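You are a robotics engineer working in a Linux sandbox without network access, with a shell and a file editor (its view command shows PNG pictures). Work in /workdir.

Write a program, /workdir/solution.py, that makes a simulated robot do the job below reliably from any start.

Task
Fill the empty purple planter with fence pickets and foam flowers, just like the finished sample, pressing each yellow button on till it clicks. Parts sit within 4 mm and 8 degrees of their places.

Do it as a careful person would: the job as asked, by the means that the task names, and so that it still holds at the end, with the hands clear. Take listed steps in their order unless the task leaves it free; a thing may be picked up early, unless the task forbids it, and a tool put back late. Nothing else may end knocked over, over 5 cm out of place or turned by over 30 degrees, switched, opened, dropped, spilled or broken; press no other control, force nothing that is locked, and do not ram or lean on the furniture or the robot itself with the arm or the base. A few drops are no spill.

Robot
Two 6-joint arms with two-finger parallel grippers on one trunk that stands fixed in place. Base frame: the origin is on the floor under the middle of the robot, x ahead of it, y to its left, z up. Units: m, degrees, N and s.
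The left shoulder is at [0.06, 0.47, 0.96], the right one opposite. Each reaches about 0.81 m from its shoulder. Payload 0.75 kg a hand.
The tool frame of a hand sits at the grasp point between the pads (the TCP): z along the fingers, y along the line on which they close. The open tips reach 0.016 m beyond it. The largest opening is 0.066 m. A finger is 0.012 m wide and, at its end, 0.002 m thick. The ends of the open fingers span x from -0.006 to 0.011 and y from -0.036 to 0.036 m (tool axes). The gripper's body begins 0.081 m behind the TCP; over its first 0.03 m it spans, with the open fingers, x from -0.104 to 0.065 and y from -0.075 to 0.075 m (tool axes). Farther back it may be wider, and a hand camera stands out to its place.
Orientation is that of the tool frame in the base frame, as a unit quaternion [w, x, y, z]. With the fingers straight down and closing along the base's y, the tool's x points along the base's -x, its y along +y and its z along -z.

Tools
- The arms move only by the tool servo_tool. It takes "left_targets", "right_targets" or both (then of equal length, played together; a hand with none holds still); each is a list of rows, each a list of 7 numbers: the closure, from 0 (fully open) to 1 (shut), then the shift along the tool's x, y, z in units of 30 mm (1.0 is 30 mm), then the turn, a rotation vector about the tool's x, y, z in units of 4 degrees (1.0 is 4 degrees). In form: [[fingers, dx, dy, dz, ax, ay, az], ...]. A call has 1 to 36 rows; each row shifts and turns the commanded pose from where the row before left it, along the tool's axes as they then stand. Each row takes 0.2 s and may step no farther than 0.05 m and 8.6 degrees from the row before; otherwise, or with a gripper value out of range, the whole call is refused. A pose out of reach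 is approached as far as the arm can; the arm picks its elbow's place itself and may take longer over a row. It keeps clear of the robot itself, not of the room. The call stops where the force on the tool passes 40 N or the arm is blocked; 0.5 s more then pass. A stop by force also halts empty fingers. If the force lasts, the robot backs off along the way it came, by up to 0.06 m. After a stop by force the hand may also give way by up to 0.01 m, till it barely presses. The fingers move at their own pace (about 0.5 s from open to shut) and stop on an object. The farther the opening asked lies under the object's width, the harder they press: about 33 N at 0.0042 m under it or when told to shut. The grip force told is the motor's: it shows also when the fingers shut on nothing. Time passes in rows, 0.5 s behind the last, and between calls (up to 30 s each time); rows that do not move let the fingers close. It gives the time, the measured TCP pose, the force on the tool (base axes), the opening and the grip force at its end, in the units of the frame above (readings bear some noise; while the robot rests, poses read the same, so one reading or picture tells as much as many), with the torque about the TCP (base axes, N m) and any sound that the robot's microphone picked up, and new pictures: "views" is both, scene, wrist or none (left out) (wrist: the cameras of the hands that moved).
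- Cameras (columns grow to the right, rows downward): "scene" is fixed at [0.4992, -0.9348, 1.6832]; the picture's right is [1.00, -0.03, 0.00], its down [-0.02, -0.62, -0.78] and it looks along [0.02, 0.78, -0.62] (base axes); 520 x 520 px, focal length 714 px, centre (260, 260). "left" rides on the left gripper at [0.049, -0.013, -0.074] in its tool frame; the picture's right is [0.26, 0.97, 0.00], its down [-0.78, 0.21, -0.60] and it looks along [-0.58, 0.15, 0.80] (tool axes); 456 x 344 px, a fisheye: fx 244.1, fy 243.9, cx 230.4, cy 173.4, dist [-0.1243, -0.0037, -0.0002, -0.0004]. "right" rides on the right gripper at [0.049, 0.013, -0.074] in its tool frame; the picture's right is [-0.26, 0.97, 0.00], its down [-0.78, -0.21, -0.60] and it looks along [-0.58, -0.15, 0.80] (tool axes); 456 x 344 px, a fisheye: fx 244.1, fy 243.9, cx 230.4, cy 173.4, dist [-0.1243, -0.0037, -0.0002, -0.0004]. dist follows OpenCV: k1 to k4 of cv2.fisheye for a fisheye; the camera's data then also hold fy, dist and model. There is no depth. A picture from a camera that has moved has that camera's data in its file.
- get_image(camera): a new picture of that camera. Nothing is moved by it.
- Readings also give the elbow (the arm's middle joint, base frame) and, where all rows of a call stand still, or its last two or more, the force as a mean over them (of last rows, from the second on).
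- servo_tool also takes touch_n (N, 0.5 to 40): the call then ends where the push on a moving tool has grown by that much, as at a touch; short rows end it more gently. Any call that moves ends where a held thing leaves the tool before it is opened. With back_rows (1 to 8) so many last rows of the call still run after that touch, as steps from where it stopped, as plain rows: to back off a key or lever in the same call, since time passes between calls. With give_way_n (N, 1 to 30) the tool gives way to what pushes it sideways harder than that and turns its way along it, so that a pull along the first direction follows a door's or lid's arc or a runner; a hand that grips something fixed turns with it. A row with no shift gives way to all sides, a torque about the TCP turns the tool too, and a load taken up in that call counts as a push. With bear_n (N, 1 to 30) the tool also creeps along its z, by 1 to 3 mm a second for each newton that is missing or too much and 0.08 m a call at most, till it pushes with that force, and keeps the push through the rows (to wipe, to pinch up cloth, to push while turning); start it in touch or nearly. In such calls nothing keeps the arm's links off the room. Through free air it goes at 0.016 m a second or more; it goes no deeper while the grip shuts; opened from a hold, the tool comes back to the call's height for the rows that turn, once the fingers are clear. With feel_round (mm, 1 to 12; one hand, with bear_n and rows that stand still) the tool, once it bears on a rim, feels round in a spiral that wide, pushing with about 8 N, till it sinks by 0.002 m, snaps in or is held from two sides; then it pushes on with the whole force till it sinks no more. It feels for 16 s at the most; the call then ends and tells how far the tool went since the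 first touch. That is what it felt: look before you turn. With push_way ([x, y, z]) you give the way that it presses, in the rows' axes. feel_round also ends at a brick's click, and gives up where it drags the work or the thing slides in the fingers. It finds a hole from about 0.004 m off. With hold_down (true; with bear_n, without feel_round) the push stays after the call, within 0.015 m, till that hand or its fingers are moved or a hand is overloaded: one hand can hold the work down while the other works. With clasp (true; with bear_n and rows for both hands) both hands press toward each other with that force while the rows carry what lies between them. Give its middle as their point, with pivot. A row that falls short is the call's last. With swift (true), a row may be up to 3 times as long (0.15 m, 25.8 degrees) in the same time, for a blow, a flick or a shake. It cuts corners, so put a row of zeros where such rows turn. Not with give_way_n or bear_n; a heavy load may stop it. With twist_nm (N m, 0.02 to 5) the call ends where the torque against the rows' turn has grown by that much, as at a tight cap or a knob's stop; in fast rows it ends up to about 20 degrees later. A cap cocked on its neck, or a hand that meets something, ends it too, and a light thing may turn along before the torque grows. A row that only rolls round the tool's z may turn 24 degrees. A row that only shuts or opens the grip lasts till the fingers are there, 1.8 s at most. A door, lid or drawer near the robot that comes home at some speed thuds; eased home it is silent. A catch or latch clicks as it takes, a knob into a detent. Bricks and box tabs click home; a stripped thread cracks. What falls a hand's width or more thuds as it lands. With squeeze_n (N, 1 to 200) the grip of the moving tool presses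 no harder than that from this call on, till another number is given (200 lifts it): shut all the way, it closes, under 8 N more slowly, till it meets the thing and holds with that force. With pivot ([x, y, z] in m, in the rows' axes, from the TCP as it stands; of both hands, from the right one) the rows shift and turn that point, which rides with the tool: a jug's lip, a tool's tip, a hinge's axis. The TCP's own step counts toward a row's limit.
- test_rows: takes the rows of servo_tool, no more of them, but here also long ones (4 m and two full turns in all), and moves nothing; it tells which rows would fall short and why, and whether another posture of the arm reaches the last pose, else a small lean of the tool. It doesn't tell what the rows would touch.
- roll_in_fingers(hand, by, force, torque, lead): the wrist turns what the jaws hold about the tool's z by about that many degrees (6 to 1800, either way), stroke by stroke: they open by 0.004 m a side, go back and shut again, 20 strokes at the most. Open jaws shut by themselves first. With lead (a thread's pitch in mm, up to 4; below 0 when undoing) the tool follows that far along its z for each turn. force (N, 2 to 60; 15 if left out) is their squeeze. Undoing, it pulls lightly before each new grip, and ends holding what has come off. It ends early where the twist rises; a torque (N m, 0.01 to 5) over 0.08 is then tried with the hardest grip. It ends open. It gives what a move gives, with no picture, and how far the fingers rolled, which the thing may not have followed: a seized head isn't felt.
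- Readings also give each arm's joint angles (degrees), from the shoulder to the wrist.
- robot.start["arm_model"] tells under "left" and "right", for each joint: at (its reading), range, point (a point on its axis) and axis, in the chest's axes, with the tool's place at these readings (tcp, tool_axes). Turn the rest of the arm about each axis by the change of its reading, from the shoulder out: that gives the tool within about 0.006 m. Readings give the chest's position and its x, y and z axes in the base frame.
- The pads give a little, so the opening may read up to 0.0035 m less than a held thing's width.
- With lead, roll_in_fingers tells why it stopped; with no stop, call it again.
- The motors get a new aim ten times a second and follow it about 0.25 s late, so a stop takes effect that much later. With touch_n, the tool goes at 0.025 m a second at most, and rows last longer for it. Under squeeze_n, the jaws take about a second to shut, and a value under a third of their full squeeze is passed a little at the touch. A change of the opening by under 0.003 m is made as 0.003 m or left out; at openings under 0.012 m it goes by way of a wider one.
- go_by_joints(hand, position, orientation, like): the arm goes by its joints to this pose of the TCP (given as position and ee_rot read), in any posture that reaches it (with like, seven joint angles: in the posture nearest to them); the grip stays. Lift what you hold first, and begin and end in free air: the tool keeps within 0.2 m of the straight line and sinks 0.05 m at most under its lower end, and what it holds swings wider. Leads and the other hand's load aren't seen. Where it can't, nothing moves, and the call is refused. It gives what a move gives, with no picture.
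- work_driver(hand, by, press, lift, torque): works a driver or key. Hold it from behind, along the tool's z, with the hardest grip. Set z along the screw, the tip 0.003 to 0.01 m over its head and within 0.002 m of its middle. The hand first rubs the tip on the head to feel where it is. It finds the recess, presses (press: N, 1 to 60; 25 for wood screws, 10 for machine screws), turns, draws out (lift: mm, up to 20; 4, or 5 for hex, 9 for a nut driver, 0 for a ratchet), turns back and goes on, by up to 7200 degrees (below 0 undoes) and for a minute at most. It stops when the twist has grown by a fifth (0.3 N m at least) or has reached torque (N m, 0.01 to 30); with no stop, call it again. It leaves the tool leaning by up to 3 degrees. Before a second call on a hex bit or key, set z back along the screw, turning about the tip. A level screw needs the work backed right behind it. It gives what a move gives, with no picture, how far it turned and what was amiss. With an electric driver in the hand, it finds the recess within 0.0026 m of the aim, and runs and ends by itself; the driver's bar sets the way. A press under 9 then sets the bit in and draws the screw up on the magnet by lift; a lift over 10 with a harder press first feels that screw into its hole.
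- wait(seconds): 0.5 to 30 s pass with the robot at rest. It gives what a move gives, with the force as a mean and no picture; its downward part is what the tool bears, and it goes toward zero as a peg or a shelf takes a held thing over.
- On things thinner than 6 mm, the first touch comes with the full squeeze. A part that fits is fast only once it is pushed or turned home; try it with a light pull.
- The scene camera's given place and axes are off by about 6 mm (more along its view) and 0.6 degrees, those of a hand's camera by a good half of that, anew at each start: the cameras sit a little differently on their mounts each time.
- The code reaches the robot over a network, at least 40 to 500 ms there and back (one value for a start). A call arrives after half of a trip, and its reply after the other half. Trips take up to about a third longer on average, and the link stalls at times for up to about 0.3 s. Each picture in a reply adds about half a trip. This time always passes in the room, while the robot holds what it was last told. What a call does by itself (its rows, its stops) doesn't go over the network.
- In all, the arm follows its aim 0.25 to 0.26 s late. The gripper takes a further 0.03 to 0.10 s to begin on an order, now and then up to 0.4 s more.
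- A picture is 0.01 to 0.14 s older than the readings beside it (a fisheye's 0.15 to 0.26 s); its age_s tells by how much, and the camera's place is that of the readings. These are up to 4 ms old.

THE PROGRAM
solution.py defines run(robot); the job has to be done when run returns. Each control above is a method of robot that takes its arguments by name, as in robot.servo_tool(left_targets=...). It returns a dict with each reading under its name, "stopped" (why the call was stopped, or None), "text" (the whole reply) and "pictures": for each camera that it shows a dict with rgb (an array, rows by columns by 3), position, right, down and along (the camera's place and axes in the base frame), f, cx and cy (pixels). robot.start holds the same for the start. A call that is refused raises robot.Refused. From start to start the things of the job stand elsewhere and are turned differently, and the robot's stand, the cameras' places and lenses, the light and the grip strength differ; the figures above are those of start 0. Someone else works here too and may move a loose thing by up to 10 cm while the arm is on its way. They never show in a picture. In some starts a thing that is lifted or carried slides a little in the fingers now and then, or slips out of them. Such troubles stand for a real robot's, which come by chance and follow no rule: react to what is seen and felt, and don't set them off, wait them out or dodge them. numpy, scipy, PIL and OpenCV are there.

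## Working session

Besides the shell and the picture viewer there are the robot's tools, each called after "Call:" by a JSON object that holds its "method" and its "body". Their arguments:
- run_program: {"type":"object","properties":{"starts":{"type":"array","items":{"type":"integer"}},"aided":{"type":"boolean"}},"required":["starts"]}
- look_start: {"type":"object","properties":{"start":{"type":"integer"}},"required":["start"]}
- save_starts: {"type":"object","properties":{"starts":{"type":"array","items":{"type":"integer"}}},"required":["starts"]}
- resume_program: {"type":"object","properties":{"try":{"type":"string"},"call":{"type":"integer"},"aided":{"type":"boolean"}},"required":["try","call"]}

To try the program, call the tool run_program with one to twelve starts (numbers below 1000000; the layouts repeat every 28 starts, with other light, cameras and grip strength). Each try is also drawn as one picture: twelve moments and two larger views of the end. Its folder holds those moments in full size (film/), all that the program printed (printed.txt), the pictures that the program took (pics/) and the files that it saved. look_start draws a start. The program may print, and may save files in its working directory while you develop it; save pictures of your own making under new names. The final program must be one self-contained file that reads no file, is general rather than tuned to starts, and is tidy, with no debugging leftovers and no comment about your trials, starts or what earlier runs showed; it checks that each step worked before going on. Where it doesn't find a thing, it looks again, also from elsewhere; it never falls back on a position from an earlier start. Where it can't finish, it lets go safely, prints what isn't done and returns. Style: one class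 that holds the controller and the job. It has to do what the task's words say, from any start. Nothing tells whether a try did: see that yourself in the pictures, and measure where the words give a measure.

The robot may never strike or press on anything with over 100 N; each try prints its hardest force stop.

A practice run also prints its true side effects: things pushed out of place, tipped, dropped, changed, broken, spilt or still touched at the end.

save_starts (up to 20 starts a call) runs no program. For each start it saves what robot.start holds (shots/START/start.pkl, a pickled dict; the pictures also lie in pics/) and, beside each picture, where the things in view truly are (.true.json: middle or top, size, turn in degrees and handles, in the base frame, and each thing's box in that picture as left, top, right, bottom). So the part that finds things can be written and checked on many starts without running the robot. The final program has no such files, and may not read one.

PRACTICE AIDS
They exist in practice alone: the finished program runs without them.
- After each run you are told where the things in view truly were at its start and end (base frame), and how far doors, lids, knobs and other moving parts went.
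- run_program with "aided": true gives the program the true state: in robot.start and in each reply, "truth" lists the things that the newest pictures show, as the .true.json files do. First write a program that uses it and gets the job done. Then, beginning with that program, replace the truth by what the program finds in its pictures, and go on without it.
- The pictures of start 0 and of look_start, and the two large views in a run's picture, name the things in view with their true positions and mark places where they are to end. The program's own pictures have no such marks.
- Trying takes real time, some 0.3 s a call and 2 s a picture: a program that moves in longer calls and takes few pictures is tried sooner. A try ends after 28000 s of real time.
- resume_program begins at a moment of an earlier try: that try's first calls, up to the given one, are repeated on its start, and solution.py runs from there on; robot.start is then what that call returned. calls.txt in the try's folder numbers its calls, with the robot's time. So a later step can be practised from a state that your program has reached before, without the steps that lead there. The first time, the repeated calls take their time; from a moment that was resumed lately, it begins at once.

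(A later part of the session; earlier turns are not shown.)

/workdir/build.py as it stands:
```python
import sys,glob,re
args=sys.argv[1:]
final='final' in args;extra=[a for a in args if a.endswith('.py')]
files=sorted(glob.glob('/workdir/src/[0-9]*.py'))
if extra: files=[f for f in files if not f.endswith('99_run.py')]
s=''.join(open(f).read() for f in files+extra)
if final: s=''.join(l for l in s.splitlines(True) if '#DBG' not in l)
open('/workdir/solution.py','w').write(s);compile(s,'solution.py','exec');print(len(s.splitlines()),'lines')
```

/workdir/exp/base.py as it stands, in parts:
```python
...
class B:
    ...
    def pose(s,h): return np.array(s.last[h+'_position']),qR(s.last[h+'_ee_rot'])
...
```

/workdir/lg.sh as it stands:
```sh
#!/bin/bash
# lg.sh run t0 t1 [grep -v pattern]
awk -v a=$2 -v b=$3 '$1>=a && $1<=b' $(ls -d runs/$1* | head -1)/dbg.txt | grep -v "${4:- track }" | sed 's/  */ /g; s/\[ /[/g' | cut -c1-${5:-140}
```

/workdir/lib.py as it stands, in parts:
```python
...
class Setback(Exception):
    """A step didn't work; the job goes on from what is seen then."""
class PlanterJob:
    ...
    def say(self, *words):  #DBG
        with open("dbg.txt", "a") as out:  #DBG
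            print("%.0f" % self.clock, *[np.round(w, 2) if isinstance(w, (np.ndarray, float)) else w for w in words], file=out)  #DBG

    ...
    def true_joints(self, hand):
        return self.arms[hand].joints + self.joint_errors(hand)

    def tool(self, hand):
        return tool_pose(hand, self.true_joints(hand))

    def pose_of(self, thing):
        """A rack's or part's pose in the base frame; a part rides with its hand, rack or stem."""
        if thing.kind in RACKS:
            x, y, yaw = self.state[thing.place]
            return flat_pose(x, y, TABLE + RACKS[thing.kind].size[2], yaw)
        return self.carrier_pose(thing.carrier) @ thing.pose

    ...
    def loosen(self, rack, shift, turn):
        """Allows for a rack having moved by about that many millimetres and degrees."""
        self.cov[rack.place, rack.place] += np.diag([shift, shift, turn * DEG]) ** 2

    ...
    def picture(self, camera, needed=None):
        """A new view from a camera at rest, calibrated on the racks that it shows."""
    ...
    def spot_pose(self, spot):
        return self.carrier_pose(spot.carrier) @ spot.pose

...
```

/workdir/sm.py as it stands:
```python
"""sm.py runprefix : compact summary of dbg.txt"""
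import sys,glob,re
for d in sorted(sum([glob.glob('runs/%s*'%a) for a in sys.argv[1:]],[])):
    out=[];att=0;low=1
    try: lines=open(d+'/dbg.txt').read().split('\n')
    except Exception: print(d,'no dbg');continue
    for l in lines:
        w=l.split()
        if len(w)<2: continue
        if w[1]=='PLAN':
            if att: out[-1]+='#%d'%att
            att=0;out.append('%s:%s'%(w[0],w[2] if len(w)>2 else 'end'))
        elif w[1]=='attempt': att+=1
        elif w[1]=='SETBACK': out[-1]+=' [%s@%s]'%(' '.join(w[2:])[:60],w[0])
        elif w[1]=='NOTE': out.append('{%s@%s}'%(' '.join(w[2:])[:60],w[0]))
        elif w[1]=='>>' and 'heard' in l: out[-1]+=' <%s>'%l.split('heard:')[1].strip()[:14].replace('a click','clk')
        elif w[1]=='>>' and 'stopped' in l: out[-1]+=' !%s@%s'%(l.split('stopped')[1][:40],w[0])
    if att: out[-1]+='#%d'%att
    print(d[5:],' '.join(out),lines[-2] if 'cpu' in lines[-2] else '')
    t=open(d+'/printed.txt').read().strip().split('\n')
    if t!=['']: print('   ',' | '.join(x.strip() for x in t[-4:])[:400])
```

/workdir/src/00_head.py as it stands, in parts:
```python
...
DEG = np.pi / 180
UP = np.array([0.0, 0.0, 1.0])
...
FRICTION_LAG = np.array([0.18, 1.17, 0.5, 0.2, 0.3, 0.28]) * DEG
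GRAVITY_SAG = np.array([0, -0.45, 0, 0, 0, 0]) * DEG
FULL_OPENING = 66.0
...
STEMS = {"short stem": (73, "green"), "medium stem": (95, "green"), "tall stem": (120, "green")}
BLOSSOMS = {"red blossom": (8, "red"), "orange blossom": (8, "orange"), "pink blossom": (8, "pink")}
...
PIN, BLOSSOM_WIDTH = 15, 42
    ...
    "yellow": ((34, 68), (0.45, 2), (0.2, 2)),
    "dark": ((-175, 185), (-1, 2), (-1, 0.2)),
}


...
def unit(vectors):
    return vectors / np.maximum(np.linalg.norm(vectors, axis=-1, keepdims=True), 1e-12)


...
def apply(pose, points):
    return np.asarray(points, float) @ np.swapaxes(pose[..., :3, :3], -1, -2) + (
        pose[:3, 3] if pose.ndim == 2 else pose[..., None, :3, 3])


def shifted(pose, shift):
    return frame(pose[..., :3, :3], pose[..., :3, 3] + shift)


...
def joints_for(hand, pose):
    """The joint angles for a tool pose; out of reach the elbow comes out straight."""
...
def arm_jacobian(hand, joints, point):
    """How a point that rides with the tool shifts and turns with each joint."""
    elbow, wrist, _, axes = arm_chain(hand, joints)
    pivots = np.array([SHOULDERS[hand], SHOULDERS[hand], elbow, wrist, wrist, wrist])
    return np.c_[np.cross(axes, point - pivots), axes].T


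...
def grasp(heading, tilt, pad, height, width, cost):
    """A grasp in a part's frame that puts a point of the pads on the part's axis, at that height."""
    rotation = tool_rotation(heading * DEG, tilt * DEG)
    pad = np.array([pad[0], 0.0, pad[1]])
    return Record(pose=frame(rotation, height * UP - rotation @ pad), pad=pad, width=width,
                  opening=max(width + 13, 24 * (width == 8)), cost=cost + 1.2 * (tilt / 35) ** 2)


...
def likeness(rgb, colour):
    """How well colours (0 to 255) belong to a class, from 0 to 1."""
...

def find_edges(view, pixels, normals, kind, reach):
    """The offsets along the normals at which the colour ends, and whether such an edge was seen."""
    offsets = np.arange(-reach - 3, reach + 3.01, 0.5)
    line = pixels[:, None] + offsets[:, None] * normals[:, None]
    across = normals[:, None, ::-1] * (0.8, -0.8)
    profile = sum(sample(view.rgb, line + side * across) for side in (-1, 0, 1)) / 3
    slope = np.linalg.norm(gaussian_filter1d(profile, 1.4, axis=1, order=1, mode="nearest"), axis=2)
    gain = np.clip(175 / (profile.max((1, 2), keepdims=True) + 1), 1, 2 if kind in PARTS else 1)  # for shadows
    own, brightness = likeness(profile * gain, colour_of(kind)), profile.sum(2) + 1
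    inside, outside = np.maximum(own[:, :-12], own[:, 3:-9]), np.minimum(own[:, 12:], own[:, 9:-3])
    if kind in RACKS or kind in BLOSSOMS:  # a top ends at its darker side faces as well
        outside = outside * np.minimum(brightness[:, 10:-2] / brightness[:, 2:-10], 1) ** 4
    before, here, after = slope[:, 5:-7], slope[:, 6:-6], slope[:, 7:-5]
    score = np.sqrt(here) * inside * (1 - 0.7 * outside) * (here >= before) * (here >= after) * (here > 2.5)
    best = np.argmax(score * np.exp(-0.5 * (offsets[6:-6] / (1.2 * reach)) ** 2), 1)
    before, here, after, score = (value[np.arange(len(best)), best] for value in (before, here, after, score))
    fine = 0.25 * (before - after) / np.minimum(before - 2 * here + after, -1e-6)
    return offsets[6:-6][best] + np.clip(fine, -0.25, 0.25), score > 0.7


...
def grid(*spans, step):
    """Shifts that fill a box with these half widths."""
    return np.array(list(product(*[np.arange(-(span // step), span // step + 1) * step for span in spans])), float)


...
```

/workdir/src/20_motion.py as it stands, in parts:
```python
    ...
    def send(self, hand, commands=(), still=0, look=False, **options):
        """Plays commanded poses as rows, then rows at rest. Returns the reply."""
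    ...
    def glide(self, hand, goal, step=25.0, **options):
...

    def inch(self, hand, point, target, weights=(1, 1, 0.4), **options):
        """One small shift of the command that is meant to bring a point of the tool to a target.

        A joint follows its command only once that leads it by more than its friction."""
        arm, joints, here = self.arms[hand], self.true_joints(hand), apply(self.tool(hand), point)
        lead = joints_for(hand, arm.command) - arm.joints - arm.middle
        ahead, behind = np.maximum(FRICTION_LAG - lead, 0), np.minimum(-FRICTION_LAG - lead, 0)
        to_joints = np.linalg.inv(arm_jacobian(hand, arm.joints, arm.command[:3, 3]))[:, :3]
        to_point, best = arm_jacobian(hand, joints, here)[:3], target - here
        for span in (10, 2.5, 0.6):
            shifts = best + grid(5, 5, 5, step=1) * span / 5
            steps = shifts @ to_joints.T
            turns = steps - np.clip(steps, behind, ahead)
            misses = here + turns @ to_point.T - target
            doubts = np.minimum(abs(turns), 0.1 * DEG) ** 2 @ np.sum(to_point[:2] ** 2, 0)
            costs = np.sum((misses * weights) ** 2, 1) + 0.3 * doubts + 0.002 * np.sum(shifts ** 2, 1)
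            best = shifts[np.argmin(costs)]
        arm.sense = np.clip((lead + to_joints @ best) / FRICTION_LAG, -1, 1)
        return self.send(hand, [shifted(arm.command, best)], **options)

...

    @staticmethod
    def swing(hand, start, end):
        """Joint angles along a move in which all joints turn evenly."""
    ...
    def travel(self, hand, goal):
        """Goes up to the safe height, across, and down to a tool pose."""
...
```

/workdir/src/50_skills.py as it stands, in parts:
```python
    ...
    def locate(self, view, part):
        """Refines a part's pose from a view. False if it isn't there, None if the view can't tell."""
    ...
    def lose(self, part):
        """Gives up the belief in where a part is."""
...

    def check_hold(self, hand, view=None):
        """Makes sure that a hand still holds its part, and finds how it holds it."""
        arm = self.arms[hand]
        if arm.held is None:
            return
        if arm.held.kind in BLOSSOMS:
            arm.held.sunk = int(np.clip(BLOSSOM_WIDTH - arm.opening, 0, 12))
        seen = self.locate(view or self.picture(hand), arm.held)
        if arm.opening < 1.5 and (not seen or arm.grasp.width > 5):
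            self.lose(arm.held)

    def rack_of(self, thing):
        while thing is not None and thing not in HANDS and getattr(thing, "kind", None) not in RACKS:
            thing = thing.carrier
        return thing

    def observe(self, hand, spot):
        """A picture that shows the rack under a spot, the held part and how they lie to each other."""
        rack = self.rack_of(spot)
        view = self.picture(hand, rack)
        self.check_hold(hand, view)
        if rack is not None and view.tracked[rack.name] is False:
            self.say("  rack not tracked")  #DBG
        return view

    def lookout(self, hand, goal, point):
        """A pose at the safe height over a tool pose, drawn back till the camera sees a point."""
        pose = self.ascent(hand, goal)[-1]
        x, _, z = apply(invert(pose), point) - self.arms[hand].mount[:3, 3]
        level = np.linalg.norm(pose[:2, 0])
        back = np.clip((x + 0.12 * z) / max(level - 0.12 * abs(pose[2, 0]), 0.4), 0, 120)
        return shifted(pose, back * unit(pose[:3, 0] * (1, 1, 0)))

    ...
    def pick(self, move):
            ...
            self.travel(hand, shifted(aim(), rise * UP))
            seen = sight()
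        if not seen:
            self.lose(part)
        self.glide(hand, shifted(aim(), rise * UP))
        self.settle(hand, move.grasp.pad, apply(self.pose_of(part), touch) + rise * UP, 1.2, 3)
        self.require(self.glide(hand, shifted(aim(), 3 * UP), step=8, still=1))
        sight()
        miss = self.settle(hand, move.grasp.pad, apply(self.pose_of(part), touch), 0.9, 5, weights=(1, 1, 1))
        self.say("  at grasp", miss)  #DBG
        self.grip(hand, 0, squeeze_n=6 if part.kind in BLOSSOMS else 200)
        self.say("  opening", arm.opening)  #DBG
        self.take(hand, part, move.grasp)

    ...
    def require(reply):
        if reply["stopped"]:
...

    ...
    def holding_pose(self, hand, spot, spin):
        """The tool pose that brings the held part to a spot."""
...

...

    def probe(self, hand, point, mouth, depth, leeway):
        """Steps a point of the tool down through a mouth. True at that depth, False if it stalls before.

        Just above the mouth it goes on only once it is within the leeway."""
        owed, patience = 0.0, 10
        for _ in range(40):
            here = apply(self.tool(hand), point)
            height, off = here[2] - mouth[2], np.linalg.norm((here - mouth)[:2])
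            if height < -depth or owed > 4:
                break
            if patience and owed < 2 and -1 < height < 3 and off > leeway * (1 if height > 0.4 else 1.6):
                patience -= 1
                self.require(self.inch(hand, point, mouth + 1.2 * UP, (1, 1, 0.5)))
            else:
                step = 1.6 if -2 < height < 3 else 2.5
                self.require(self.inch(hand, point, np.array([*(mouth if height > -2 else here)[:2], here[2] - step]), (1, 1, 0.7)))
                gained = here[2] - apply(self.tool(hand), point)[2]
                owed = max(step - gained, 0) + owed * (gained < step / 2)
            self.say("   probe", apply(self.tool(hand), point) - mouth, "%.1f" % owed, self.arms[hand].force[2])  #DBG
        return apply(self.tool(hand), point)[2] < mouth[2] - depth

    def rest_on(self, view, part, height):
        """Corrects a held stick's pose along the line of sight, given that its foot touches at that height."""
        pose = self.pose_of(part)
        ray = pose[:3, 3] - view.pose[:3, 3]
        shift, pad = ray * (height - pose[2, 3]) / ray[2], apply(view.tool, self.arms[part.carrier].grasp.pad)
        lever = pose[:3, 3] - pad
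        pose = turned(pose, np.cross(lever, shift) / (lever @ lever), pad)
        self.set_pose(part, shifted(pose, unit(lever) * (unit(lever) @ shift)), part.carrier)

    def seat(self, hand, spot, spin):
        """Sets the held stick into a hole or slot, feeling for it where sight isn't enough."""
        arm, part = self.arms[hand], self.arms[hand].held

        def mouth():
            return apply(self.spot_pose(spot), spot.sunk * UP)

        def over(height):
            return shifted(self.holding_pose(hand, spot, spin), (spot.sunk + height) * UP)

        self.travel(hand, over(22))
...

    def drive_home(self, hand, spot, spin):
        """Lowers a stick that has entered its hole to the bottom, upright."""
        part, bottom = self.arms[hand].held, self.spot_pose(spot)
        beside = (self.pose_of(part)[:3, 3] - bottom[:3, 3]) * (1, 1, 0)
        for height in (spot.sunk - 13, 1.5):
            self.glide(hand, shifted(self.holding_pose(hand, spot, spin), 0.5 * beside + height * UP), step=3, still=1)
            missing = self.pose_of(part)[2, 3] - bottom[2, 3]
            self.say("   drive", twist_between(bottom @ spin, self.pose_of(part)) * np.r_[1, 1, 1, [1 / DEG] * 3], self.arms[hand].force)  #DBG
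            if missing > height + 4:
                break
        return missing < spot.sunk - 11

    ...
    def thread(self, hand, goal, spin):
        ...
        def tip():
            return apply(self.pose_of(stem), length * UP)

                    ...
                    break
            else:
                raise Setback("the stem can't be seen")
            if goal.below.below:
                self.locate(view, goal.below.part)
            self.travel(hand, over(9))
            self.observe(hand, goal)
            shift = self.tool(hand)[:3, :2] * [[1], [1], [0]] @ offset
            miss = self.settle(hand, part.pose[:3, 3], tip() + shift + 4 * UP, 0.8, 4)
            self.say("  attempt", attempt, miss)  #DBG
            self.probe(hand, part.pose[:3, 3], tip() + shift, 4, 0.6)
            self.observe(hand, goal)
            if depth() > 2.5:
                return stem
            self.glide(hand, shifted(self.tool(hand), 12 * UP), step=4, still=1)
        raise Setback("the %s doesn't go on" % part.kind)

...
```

View /workdir/v/a.png

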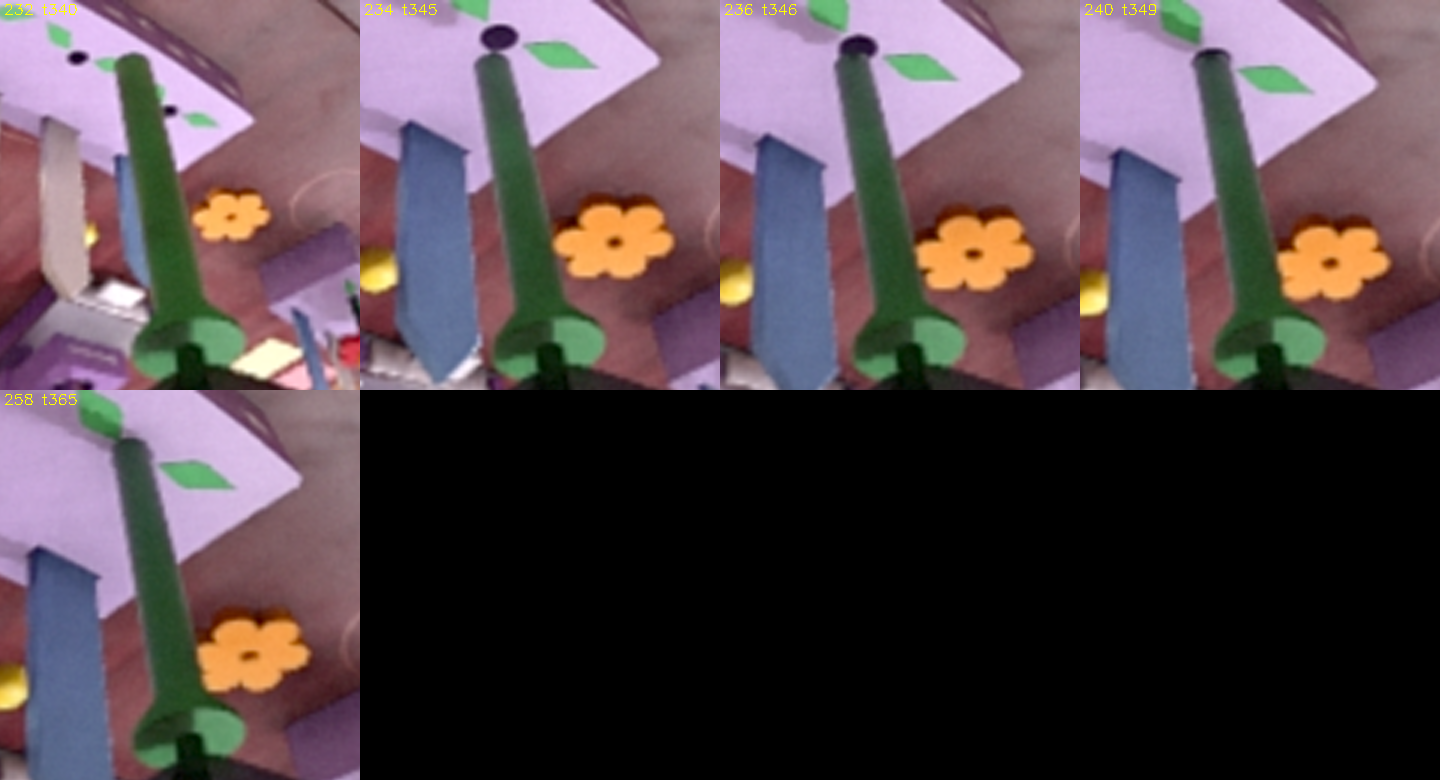

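```bash
cd /workdir && cp -r src src_ctx4 && python3 - <<'EOF'
import re
def sub(path, old, new, count=1):
    s=open(path).read()
    assert s.count(old)>=1, (path, old)
    s=s.replace(old,new) if count==0 else s.replace(old,new,count)
    open(path,'w').write(s)
def between(path, a, b, new):
    s=open(path).read()
    i=s.index(a); j=s.index(b,i)
    open(path,'w').write(s[:i]+new+s[j:])
H='src/00_head.py'
sub(H,'GRAVITY_SAG =','FRICTION_SAMPLES = FRICTION_LAG + np.outer([-1.3, -0.5, 0, 0.5, 1.3], [0.05, 0.16, 0.14, 0.08, 0.1, 0.08]) * DEG\nGRAVITY_SAG =')
sub(H,'''    "dark": ((-175, 185), (-1, 2), (-1, 0.2)),
''','''    "dark": ((-175, 185), (-1, 2), (-1, 0.2)),
    "dull": ((-175, 185), (-1, 0.3), (-1, 0.55)),
''')
sub(H,'''def find_edges(view, pixels, normals, kind, reach):
    """The offsets along the normals at which the colour ends, and whether such an edge was seen."""''','''def find_edges(view, pixels, normals, kind, reach, faded):
    """The offsets along the normals at which the colour ends, and whether such an edge was seen.

    At the faded points a thing may look grey, as it mirrors what it stands on."""''')
sub(H,'''    inside, outside = np.maximum(own[:, :-12]''','''    own = np.maximum(own, faded[:, None] * likeness(profile, "dull")) if faded.any() else own
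    inside, outside = np.maximum(own[:, :-12]''')
sub(H,'find_edges(view, pixels, normals, kind, reach)\n','find_edges(view, pixels, normals, kind, reach, (local[:, 2] < sunk + 18) & (kind in STEMS))\n')

M='src/20_motion.py'
between(M,'    def inch(','    @staticmethod\n    def swing','''    def arc(self, hand, point):
        """How a point of the tool moves for each millimetre that the shoulder alone lifts it.

        Along this way the arm moves most truly, as the other joints can rest."""
        way = arm_jacobian(hand, self.true_joints(hand), apply(self.tool(hand), point))[:3, 1]
        return way / way[2]

    def metric(self, hand, point, slack):
        """Weighs a miss, with less weight along the shoulder's arc."""
        way = unit(self.arc(hand, point))
        return np.eye(3) - (1 - slack) * np.outer(way, way)

    def inch(self, hand, point, target, slack=1.0, **options):
        """One small shift of the command that is meant to bring a point of the tool to a target.

        A joint follows its command only once that leads it by more than its friction."""
        arm, joints, here = self.arms[hand], self.true_joints(hand), apply(self.tool(hand), point)
        lead = joints_for(hand, arm.command) - arm.joints - arm.middle
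        ahead, behind = np.maximum(FRICTION_SAMPLES - lead, 0), np.minimum(-FRICTION_SAMPLES - lead, 0)
        to_joints = np.linalg.inv(arm_jacobian(hand, arm.joints, arm.command[:3, 3]))[:, :3]
        metric, best = self.metric(hand, point, slack), target - here
        effects = metric @ arm_jacobian(hand, joints, here)[:3]
        for span in (14, 3.5, 0.9, 0.25):
            shifts = best + grid(5, 5, 5, step=1) * span / 5
            steps = (shifts @ to_joints.T)[:, None]
            turns = steps - np.clip(steps, behind, ahead)
            misses = metric @ (here - target) + turns.mean(1) @ effects.T
            costs = np.sum(misses ** 2, 1) + 0.6 * turns.var(1) @ np.sum(effects ** 2, 0) + 0.001 * np.sum(shifts ** 2, 1)
            best = shifts[np.argmin(costs)]
        arm.sense = np.clip((lead + to_joints @ best) / FRICTION_LAG, -1, 1)
        return self.send(hand, [shifted(arm.command, best)], **options)

    def settle(self, hand, point, target, tolerance, tries, slack=0.3):
        """Inches on till a point of the tool is near its target; returns what is missing."""
        for attempt in range(tries + 1):
            miss = apply(self.tool(hand), point) - target
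            if np.linalg.norm(self.metric(hand, point, slack) @ miss) < tolerance or attempt == tries:
                return miss
            self.require(self.inch(hand, point, target, slack))

''')
S='src/50_skills.py'
sub(S,'0.9, 5, weights=(1, 1, 1))','0.9, 5, slack=1)')
between(S,'    def check_hold(','    def rack_of','''    def check_hold(self, hand, view=None):
        """Makes sure that a hand still holds its part, and finds how it holds it."""
        arm = self.arms[hand]
        if arm.held is None:
            return
        if arm.held.kind in BLOSSOMS:
            arm.held.sunk = int(np.clip(BLOSSOM_WIDTH - arm.opening, 0, 12))
        seen = self.locate(view or self.picture(hand), arm.held)
        if arm.opening < 1.5 and (not seen or arm.grasp.width > 5):
            self.lose(arm.held)

''')
between(S,'    def observe(','    def lookout','''    def observe(self, hand, spot, held=True):
        """A picture that shows the rack under a spot, the held part and how they lie to each other."""
        rack, play = self.rack_of(spot), self.PLAY[hand]
        self.cov[play, play] += np.diag(0.5 * self.PLAY_SPREAD ** 2)
        if rack is not None:
            self.loosen(rack, 0.15, 0.08)
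        view = self.picture(hand, rack)
        if held:
            self.check_hold(hand, view)
        if rack is not None and view.tracked[rack.name] is False:
            self.say("  rack not tracked")  #DBG
        return view

''')
between(S,'    def probe(','    def drive_home','''    def probe(self, hand, point, mouth, depth, leeway):
        """Steps a point of the tool down through a mouth. True at that depth, False if it stalls before.

        Just above the mouth it goes on only once it is within the leeway of its way."""
        arm, arc = self.arms[hand], self.arc(hand, point)
        owed, patience, middle = 0.0, 10, arm.middle
        for _ in range(40):
            here = apply(self.tool(hand), point)
            height = here[2] - mouth[2]
            off = np.linalg.norm(self.metric(hand, point, 0) @ (here - mouth))
            if height < -depth or owed > 4 + max(height, 0):
                break
            if patience and owed < 2 and 0.9 < height < 4.5 and off > leeway:
                patience -= 1
                self.require(self.inch(hand, point, mouth + max(height, 2.5) * arc, 0.2))
            else:
                step = 2.0
                target = mouth + (height - step) * arc if height > -0.7 else here - step * UP
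                self.require(self.inch(hand, point, target, 0.45))
                gained = here[2] - apply(self.tool(hand), point)[2]
                owed = max(step - gained, 0) + owed * (gained < step / 2)
            middle = arm.middle if owed < 1 else middle
            self.say("   probe", apply(self.tool(hand), point) - mouth, "off %.2f owed %.1f" % (np.linalg.norm(self.metric(hand, point, 0) @ (apply(self.tool(hand), point) - mouth)), owed), arm.force[2])  #DBG
        arm.middle = middle
        return apply(self.tool(hand), point)[2] < mouth[2] - depth

    def seat(self, hand, spot, spin):
        """Sets the held stick into a hole or slot, feeling for it where sight isn't enough."""
        part, camera = self.arms[hand].held, self.arms[hand].mount[:3, 3]
        farther = 0.0  # how much farther from the camera the foot is than it seems; a touch tells

        def mouth():
            return apply(self.spot_pose(spot), spot.sunk * UP)

        def foot():
            return part.pose[:3, 3] + farther * unit(part.pose[:3, 3] - camera)

        def over(height):
            return shifted(self.holding_pose(hand, spot, spin), (spot.sunk + height) * UP)

        self.travel(hand, over(24))
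        self.observe(hand, spot)
        for attempt in range(40):
            self.require(self.glide(hand, over(20), step=5, still=1))
            self.observe(hand, spot)
            ahead = unit(self.tool(hand)[:3, 0] * (1, 1, 0))
            offset = np.sqrt(max(attempt % 20 - 2, 0)) * (0.4 * np.cos(2.4 * attempt) * ahead + 0.22 * np.sin(2.4 * attempt) * np.cross(UP, ahead))
            miss = self.settle(hand, foot(), mouth() + offset + 6 * self.arc(hand, foot()), 0.9, 4)
            self.observe(hand, spot, held=False)
            self.say("  attempt", attempt, miss, farther, offset)  #DBG
            entered = self.probe(hand, foot(), mouth() + offset, 7, 0.3)
            part.sunk = 7 * int(entered)
            self.observe(hand, spot, held=entered)
            part.sunk = 0
            off = apply(self.tool(hand), foot()) - mouth()
            self.say("   contact", entered, off, off @ ahead, off @ np.cross(UP, ahead))  #DBG
            if entered and np.linalg.norm(off[:2]) < 3.5 and self.drive_home(hand, spot, spin):
                return
            if not entered:
                sight = self.tool(hand)[:3, :3] @ unit(foot() - camera)
                farther = np.clip(farther - np.clip(off[2], -2.5, 2.5) / sight[2] * (0.6 if attempt else 0.9), -5, 5)
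            rise = mouth()[2] + 6 - self.pose_of(part)[2, 3]
            self.glide(hand, shifted(self.tool(hand), rise * UP), step=4, learn=False)
        raise Setback("the %s doesn't go in" % part.kind)

''')
sub(S,'miss = self.settle(hand, part.pose[:3, 3], tip() + shift + 4 * UP, 0.8, 4)','miss = self.settle(hand, part.pose[:3, 3], tip() + shift + 5 * self.arc(hand, part.pose[:3, 3]), 0.9, 4)')
EOF
python3 build.py
```

```text
1823 lines
```

Call:
{"method": "run_program", "body": {"starts": [4,1], "aided": true}}

```text
start 4: the program ran to its end; ended at 492 s after 365 calls; force stops 0; side effects: fb button is still touched; picture: runs/019_start4/film.png
truly, at the start (base frame, m): doll planter middle [0.386, 0.08, 0.778], turned -95.0 degrees; short fence picket middle [0.481, -0.157, 0.816], turned -83.0 degrees; tall fence picket middle [0.485, -0.202, 0.828], turned -83.0 degrees; tall fence picket middle [0.469, -0.068, 0.828], turned -83.0 degrees; short fence picket middle [0.475, -0.113, 0.816], turned -83.0 degrees; medium flower stem middle [0.439, -0.14, 0.81], turned -83.0 degrees; foam blossom middle [0.281, 0.08, 0.764], turned 162.0 degrees; tall flower stem middle [0.446, -0.194, 0.823], turned -83.0 degrees; foam blossom middle [0.438, 0.245, 0.764], turned 155.0 degrees; short flower stem middle [0.433, -0.085, 0.799], turned -83.0 degrees; foam blossom middle [0.239, 0.204, 0.764], turned 71.0 degrees; flower button middle [0.311, -0.043, 0.766], turned -44.0 degrees; flower button middle [0.499, 0.181, 0.766], turned 103.0 degrees; flower button middle [0.371, -0.066, 0.766], turned 89.0 degrees; stick holder middle [0.461, -0.137, 0.771], turned -83.0 degrees; sample planter middle [0.437, 0.4, 0.829], turned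 -97.0 degrees
truly, at the end (base frame, m): doll planter middle [0.386, 0.08, 0.778], turned -95.0 degrees; short fence picket middle [0.404, 0.011, 0.822], turned 85.0 degrees; tall fence picket middle [0.409, 0.056, 0.834], turned -95.0 degrees; tall fence picket middle [0.412, 0.101, 0.834], turned -95.0 degrees; short fence picket middle [0.416, 0.146, 0.822], turned -95.0 degrees; medium flower stem middle [0.379, 0.136, 0.819], turned -20.0 degrees; foam blossom middle [0.379, 0.136, 0.856], turned -155.0 degrees; tall flower stem middle [0.442, -0.192, 0.823], turned -82.0 degrees; foam blossom middle [0.438, 0.245, 0.764], turned 155.0 degrees; short flower stem middle [0.428, -0.082, 0.799], turned -82.0 degrees; foam blossom middle [0.239, 0.204, 0.764], turned 71.0 degrees; flower button middle [0.499, 0.181, 0.766], turned 103.0 degrees; flower button middle [0.323, 0.545, 1.066], turned 127.0 degrees; sample planter middle [0.437, 0.4, 0.829], turned -97.0 degrees; foam strip middle [0.583, 0.52, 0.761], turned -95.0 degrees; foam strip middle [0.579, 0.465, 0.761], turned -91.0 degrees
truly, parts that move: glue gun trigger slides from 0 (shut) to 10 (open) mm: -0 at the start, -0 to -0 on the way, -0 at the end; punch lever turns from 0 (shut) to 20 (open) degrees: -0 at the start, -0 to -0 on the way, -0 at the end; punch ram slides from 0 (shut) to 22 (open) mm: 22 at the start, 22 to 22 on the way, 22 at the end; punch catch drawer slides from 0 (shut) to 62 (open) mm: 0 at the start, 0 to 0 on the way, 0 at the end; right desk drawer slides from 0 (shut) to 320 (open) mm: 0 at the start, 0 to 0 on the way, 0 at the end

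start 1: the program ran to its end; ended at 640 s after 385 calls; force stops 0; side effects: fb button is still touched; picture: runs/019_start1/film.png
truly, at the start (base frame, m): doll planter middle [0.332, 0.041, 0.778], turned 171.0 degrees; short fence picket middle [0.467, -0.158, 0.816], turned -90.0 degrees; tall fence picket middle [0.466, -0.203, 0.828], turned -90.0 degrees; tall fence picket middle [0.466, -0.068, 0.828], turned -90.0 degrees; short fence picket middle [0.467, -0.113, 0.816], turned -90.0 degrees; medium flower stem middle [0.428, -0.135, 0.81], turned -90.0 degrees; foam blossom middle [0.347, -0.149, 0.764], turned 78.0 degrees; tall flower stem middle [0.428, -0.19, 0.823], turned -90.0 degrees; foam blossom middle [0.433, 0.164, 0.764], turned 105.0 degrees; short flower stem middle [0.428, -0.08, 0.799], turned -90.0 degrees; foam blossom middle [0.349, 0.141, 0.764], turned 49.0 degrees; flower button middle [0.347, -0.048, 0.766], turned -169.0 degrees; flower button middle [0.288, 0.139, 0.766], turned 70.0 degrees; flower button middle [0.631, -0.185, 0.766], turned 120.0 degrees; stick holder middle [0.45, -0.135, 0.771], turned -90.0 degrees; glue dish middle [0.57, 0.105, 0.771], turned -90.0 degrees
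truly, at the end (base frame, m): doll planter middle [0.332, 0.041, 0.778], turned 170.0 degrees; short fence picket middle [0.261, 0.029, 0.822], turned -10.0 degrees; tall fence picket middle [0.35, 0.014, 0.834], turned -11.0 degrees; tall fence picket middle [0.306, 0.021, 0.834], turned -10.0 degrees; short fence picket middle [0.394, 0.006, 0.822], turned 171.0 degrees; medium flower stem middle [0.425, -0.136, 0.81], turned -90.0 degrees; foam blossom middle [0.347, -0.149, 0.764], turned 78.0 degrees; tall flower stem middle [0.426, -0.191, 0.823], turned -90.0 degrees; foam blossom middle [0.433, 0.164, 0.764], turned 105.0 degrees; short flower stem middle [0.279, 0.062, 0.808], turned -39.0 degrees; foam blossom middle [0.28, 0.062, 0.834], turned 51.0 degrees; flower button middle [0.347, -0.048, 0.766], turned -169.0 degrees; flower button middle [0.334, 0.547, 1.064], turned -134.0 degrees; flower button middle [0.631, -0.185, 0.766], turned 120.0 degrees; sample planter middle [0.421, 0.357, 0.829], turned -90.0 degrees; foam strip middle [0.583, 0.52, 0.761], turned -95.0 degrees
truly, parts that move: glue gun trigger slides from 0 (shut) to 10 (open) mm: -0 at the start, -0 to -0 on the way, -0 at the end; punch lever turns from 0 (shut) to 20 (open) degrees: -0 at the start, -0 to -0 on the way, -0 at the end; right desk drawer slides from 0 (shut) to 320 (open) mm: 0 at the start, 0 to 0 on the way, 0 at the end
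```

```bash
cd /workdir; python3 sm.py 019; grep -h "contact" runs/019*/dbg.txt | sed 's/  */ /g' | cut -c1-100
```

```text
019_start1 78:spi-67:R10/4=13#1 143:tpi-22:R10/20=10#6 307:spi+67:R0/20=10#2 389:tpi+22:R0/20=12#1 450:sst+55:R10/4=11#1 508:rbl+55:L10/42=10#1 570:bbu+55:L18/17=16 [the stem can't be seen@631] 640 cpu 34.79
019_start4 66:tpi-22:L31/4=15#1 130:spi-67:L48/4=22#2 210:tpi+22:R25/4=13#1 267:spi+67:R10/4=13#1 324:mst-55:R36/4=13#2 386:pbl-55:L0/42=10#1 438:bbu-55:L25/17=17 [the stem can't be seen@484] 492 cpu 33.97
134 contact True [ 0.73 -0.79 -10.39] -0.84 0.67
197 contact False [ 0.54 1.19 -3.37] -1.28 0.26
213 contact False [0.37 0.67 1.29] -0.74 0.2
231 contact True [ 0.55 0.8 -7.59] -0.91 0.36
250 contact False [ 0.25 0.83 -2.73] -0.87 0.06
265 contact False [1.73 2.56 1.9 ] -2.88 1.11
297 contact True [ 0.17 -0.05 -9.76] 0.01 0.18
362 contact False [ 0.52 2.35 -1.31] -2.4 0.12
379 contact True [ 0.06 -0.98 -8.25] 0.96 0.22
440 contact True [-0.48 0.07 -9.49] 0.01 -0.49
499 contact True [-0.02 -0.83 -7.17] 0.82 -0.11
123 contact True [-0.23 -0.44 -8.73] -0.46 0.19
180 contact False [ 1.23 0.02 -1.47] 0.15 -1.22
203 contact True [-0.17 -1.47 -8.22] -1.48 0.02
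259 contact True [-0.11 0.4 -8.05] -0.39 -0.14
316 contact True [-0.17 0.46 -8.33] -0.45 -0.21
362 contact True [ 0.09 0.12 -6.73] -0.15 0.01
379 contact True [ 0.01 -0.12 -7.32] 0.09 0.08
```

```bash
cd /workdir && ./lg.sh 019_start4 408 490 " track " 130; python3 show.py 019_start4 408 490 o=0 c=4 n=12
```

```text
408 locate 301 pink blossom *0.91/132/0.0 0.91/132/0.0 [0.18 0.12 -0.03 0.06 0.28 -0.11]
409 at grasp [0.06 -0.3 0.8 ]
412 opening 36.3
414 locate 305 pink blossom held *0.69/110/0.0 0.68/109/0.0 0.69/109/0.0 [-0.57 0.33 -0.61 -0.95 -1.14 1.07]
414 spin 0 0.0
418 locate 307 pink blossom held *0.58/110/0.0 0.62/110/0.0 0.62/110/0.0 [0.07 0. 0. 0.01 0.01 -0.08]
418 spin 0 0.0
420 locate 309 pink blossom held *0.78/111/0.0 0.85/112/0.0 0.61/111/0.0 [0.1 0. 0.04 0.02 -0.04 -0.02]
420 locate 309 medium stem *0.91/23/0.0 0.91/23/0.0 [-0.03 -0.03 -0.18 -0.07 0.1 -0.23]
423 locate 311 pink blossom held *0.71/109/0.0 0.71/109/0.0 0.71/112/0.0 [-0.01 -0.02 -0.02 -0.05 -0.42 0.19]
427 attempt 0 [0.63 -0.1 1.73]
428 probe [0.52 -1.27 4.78] off 0.62 owed 0.0 4.5
429 probe [-0.02 0.1 1.81] off 0.43 owed 0.0 4.7
430 probe [0.17 0.52 -0.12] off 0.54 owed 0.1 4.5
430 probe [-0.15 -0.22 -2.03] off 0.52 owed 0.1 5.2
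431 probe [-0.78 -0.53 -4.29] off 1.18 owed 0.0 5.6
431 locate 321 pink blossom held *0.75/109/0.0 0.72/109/0.0 0.62/111/0.0 [0.06 -0.02 -0.01 -0.05 -0.32 0.11]
431 lower [-0.61 -0.51 10.42] [3.2 -2.2 5.6]
432 lower [-1.05 -0.52 6.58] [2.3 -2.4 6.1]
433 lower [-0.56 -1.07 2.41] [1.1 -3.2 6. ]
434 lower [-0.09 -0.83 0.26] [2.5 -2.3 5.9]
434 lower [-0.09 -0.83 0.26] [2.5 -2.3 5.9]
438 locate 327 pink blossom *0.95/88/0.0 0.95/88/0.0 [0.5 -0.23 -0.84 0.05 0.65 -0.04]
438 PLAN bbu-55:L25/17=17 sst+55:R10/4=10 rbl+55:L36/42=14 bbu+55:L0/17=10 tst+0:R25/4=11 obl+0:L0/42=12 bbu+0:L18/17=16
445 locate 330 button *0.88/17/0.0 0.88/17/0.0 [1.66 -2.06 -0.01 -0. 0. 0.48]
448 locate 332 button *0.79/39/0.0 0.79/39/0.0 [-2.49 -0.22 1.58 0.01 0.08 -2.05]
452 locate 336 button *0.46/39/0.0 0.42/40/0.0 [-0.02 0.06 -0.31 -0.01 -0.01 1.56]
455 at grasp [-0.57 0.19 0.41]
456 opening 15.2
458 locate 342 button held 0.68/28/0.0 *0.77/30/0.0 0.77/30/0.0 [-0.32 -0.28 0.06 -1.57 -4.97 0.07]
458 spin 22 5.08
464 locate 344 button held *0.90/29/0.0 0.97/29/0.0 0.97/29/0.0 [0.02 0.04 -0.07 -0. 0.01 0. ]
464 spin 22 5.01
467 locate 346 button held *1.00/29/0.0 1.00/29/0.0 1.00/29/0.0 [-0.05 -0.06 0.02 0. 0.01 0.01]
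467 locate 346 medium stem 1.00/6/0.0 *1.00/7/0.0 [-0.2 0.06 0.02 -0.31 0.26 0.03]
469 locate 348 button held *0.93/29/0.0 0.93/29/0.0 0.93/29/0.0 [0.02 0.04 -0.07 -0. 0.01 0. ]
469 locate 348 medium stem *0.00/0/0.0 0.00/0/0.0 [0. 0. 0. 0. 0. 0.]
471 locate 350 button held *1.00/29/0.0 1.00/28/0.0 1.00/28/0.0 [0.01 0.02 -0.04 -0.01 0.02 0. ]
471 locate 350 medium stem *0.00/0/0.0 0.00/0/0.0 [0. 0. 0. 0. 0. 0.]
473 locate 352 button held *1.00/29/0.0 1.00/28/0.0 1.00/28/0.0 [-0.02 -0.02 -0. -0.03 0.03 0. ]
473 locate 352 medium stem *0.00/0/0.0 0.00/0/0.0 [0. 0. 0. 0. 0. 0.]
475 locate 354 button held *1.00/29/0.0 1.00/29/0.0 1.00/29/0.0 [-0. 0. -0.02 -0.02 0.02 0. ]
475 locate 354 medium stem *0.00/0/0.0 0.00/0/0.0 [0. 0. 0. 0. 0. 0.]
478 locate 356 button held *0.90/29/0.0 0.93/29/0.0 0.97/29/0.0 [-0.03 -0.03 -0. -0. 0.01 0.01]
478 locate 356 medium stem 0.00/0/0.0 *1.00/6/0.0 [-0.22 -0.16 0. -0.91 0.51 0.02]
480 locate 358 button held *1.00/29/0.0 1.00/29/0.0 1.00/29/0.0 [-0. 0. -0.01 -0.02 0.02 0. ]
480 locate 358 medium stem *0.00/0/0.0 0.00/0/0.0 [0. 0. 0. 0. 0. 0.]
482 locate 360 button held *1.00/29/0.0 1.00/29/0.0 1.00/29/0.0 [-0.03 -0.03 0. -0.02 0.03 0.01]
482 locate 360 medium stem *0.00/0/0.0 0.00/0/0.0 [0. 0. 0. 0. 0. 0.]
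484 locate 362 button held *0.90/29/0.0 0.89/28/0.0 0.89/28/0.0 [-0.01 -0.02 0. -0.01 0.01 0. ]
484 locate 362 medium stem *0.00/0/0.0 0.00/0/0.0 [0. 0. 0. 0. 0. 0.]
484 SETBACK the stem can't be seen
12
```

View /workdir/v/a.png

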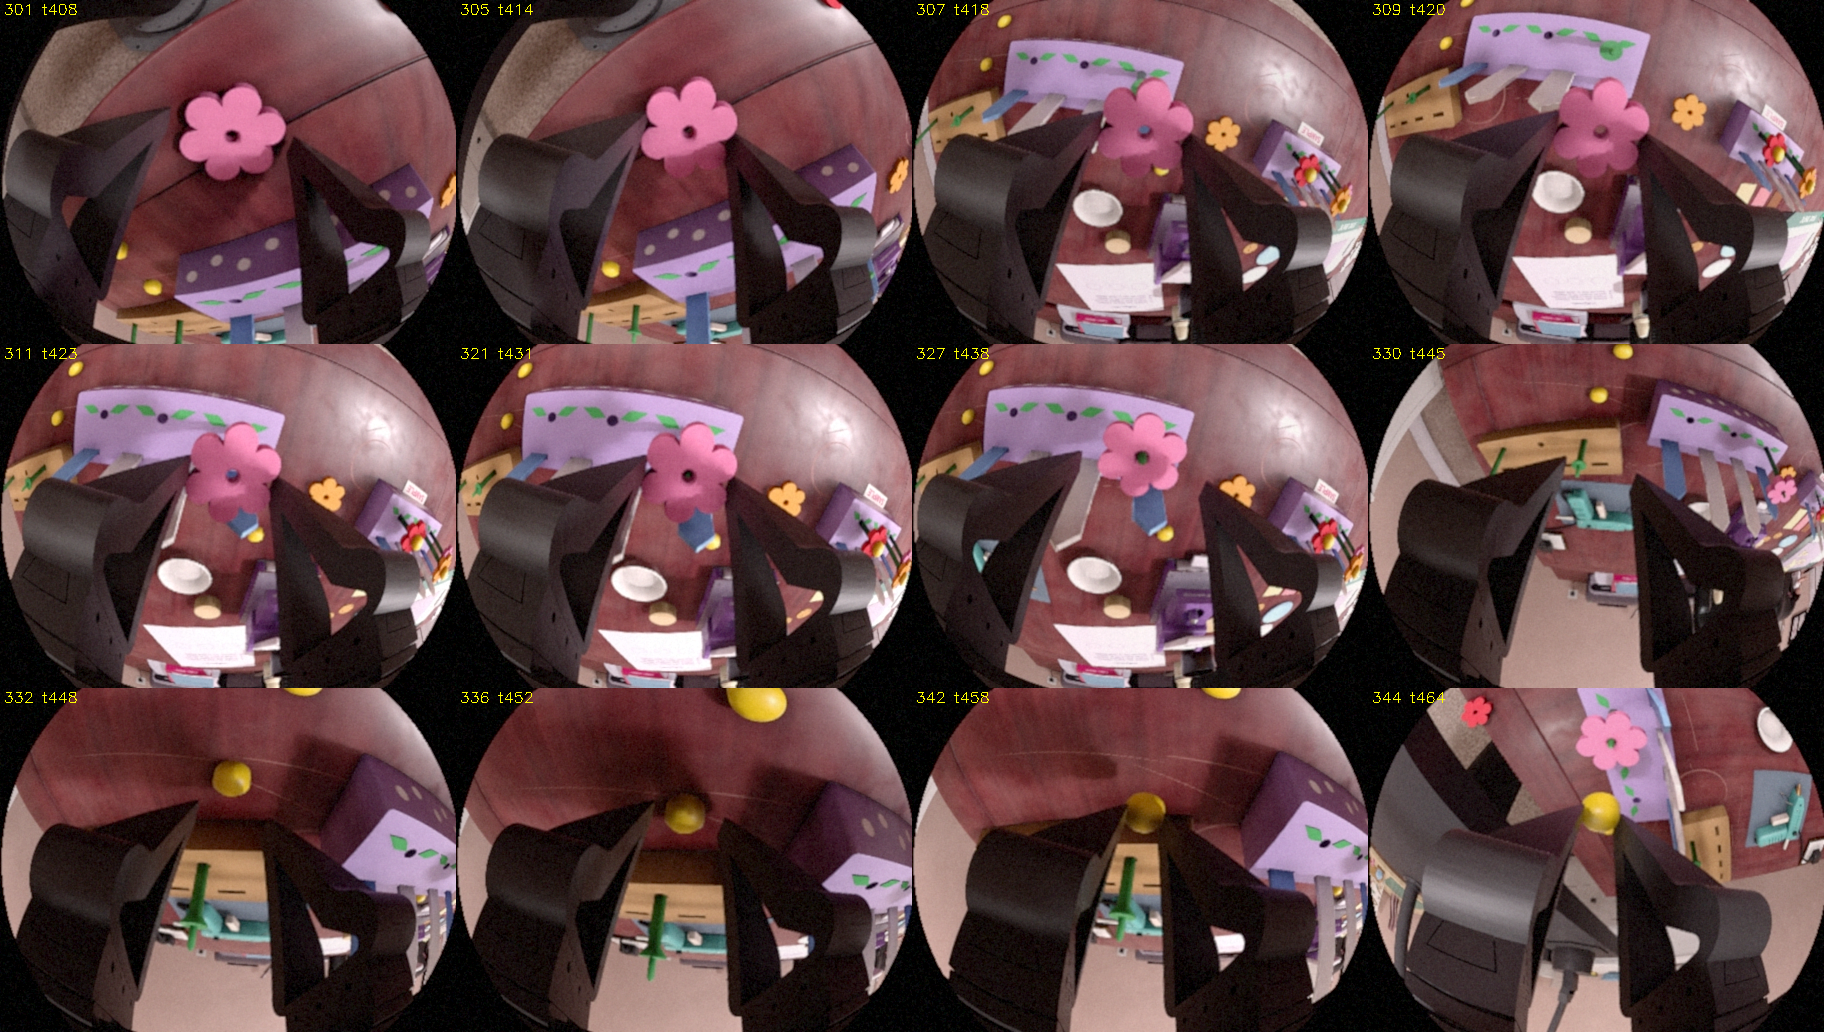

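```bash
cd /workdir && python3 - <<'EOF'
import subprocess,cv2,numpy as np
ims=[]
for run,idx,t in (('019_start4','327,344,346',0),('019_start1',None,0)):
    if idx is None:
        import re
        l=[x for x in open('runs/019_start1/dbg.txt') if 'locate' in x and 'short stem' in x and float(x.split()[0])>590]
        idx=','.join(x.split()[2] for x in l[:3]); print(l[:3])
    subprocess.run('python3 show.py %s 0 999 i=%s o=0 s=4 c=3 crop=175,20,295,160'%(run,idx),shell=True)
    ims.append(cv2.imread('v/a.png'))
cv2.imwrite('v/a.png',np.vstack(ims))
EOF
```

```text
3
3
['601   locate 362 short stem  *0.00/0/0.0 0.00/0/0.0 [0. 0. 0. 0. 0. 0.]\n', '604   locate 364 short stem  *0.00/0/0.0 0.00/0/0.0 [0. 0. 0. 0. 0. 0.]\n', '607   locate 366 short stem  *0.00/0/0.0 0.00/0/0.0 [0. 0. 0. 0. 0. 0.]\n']
```

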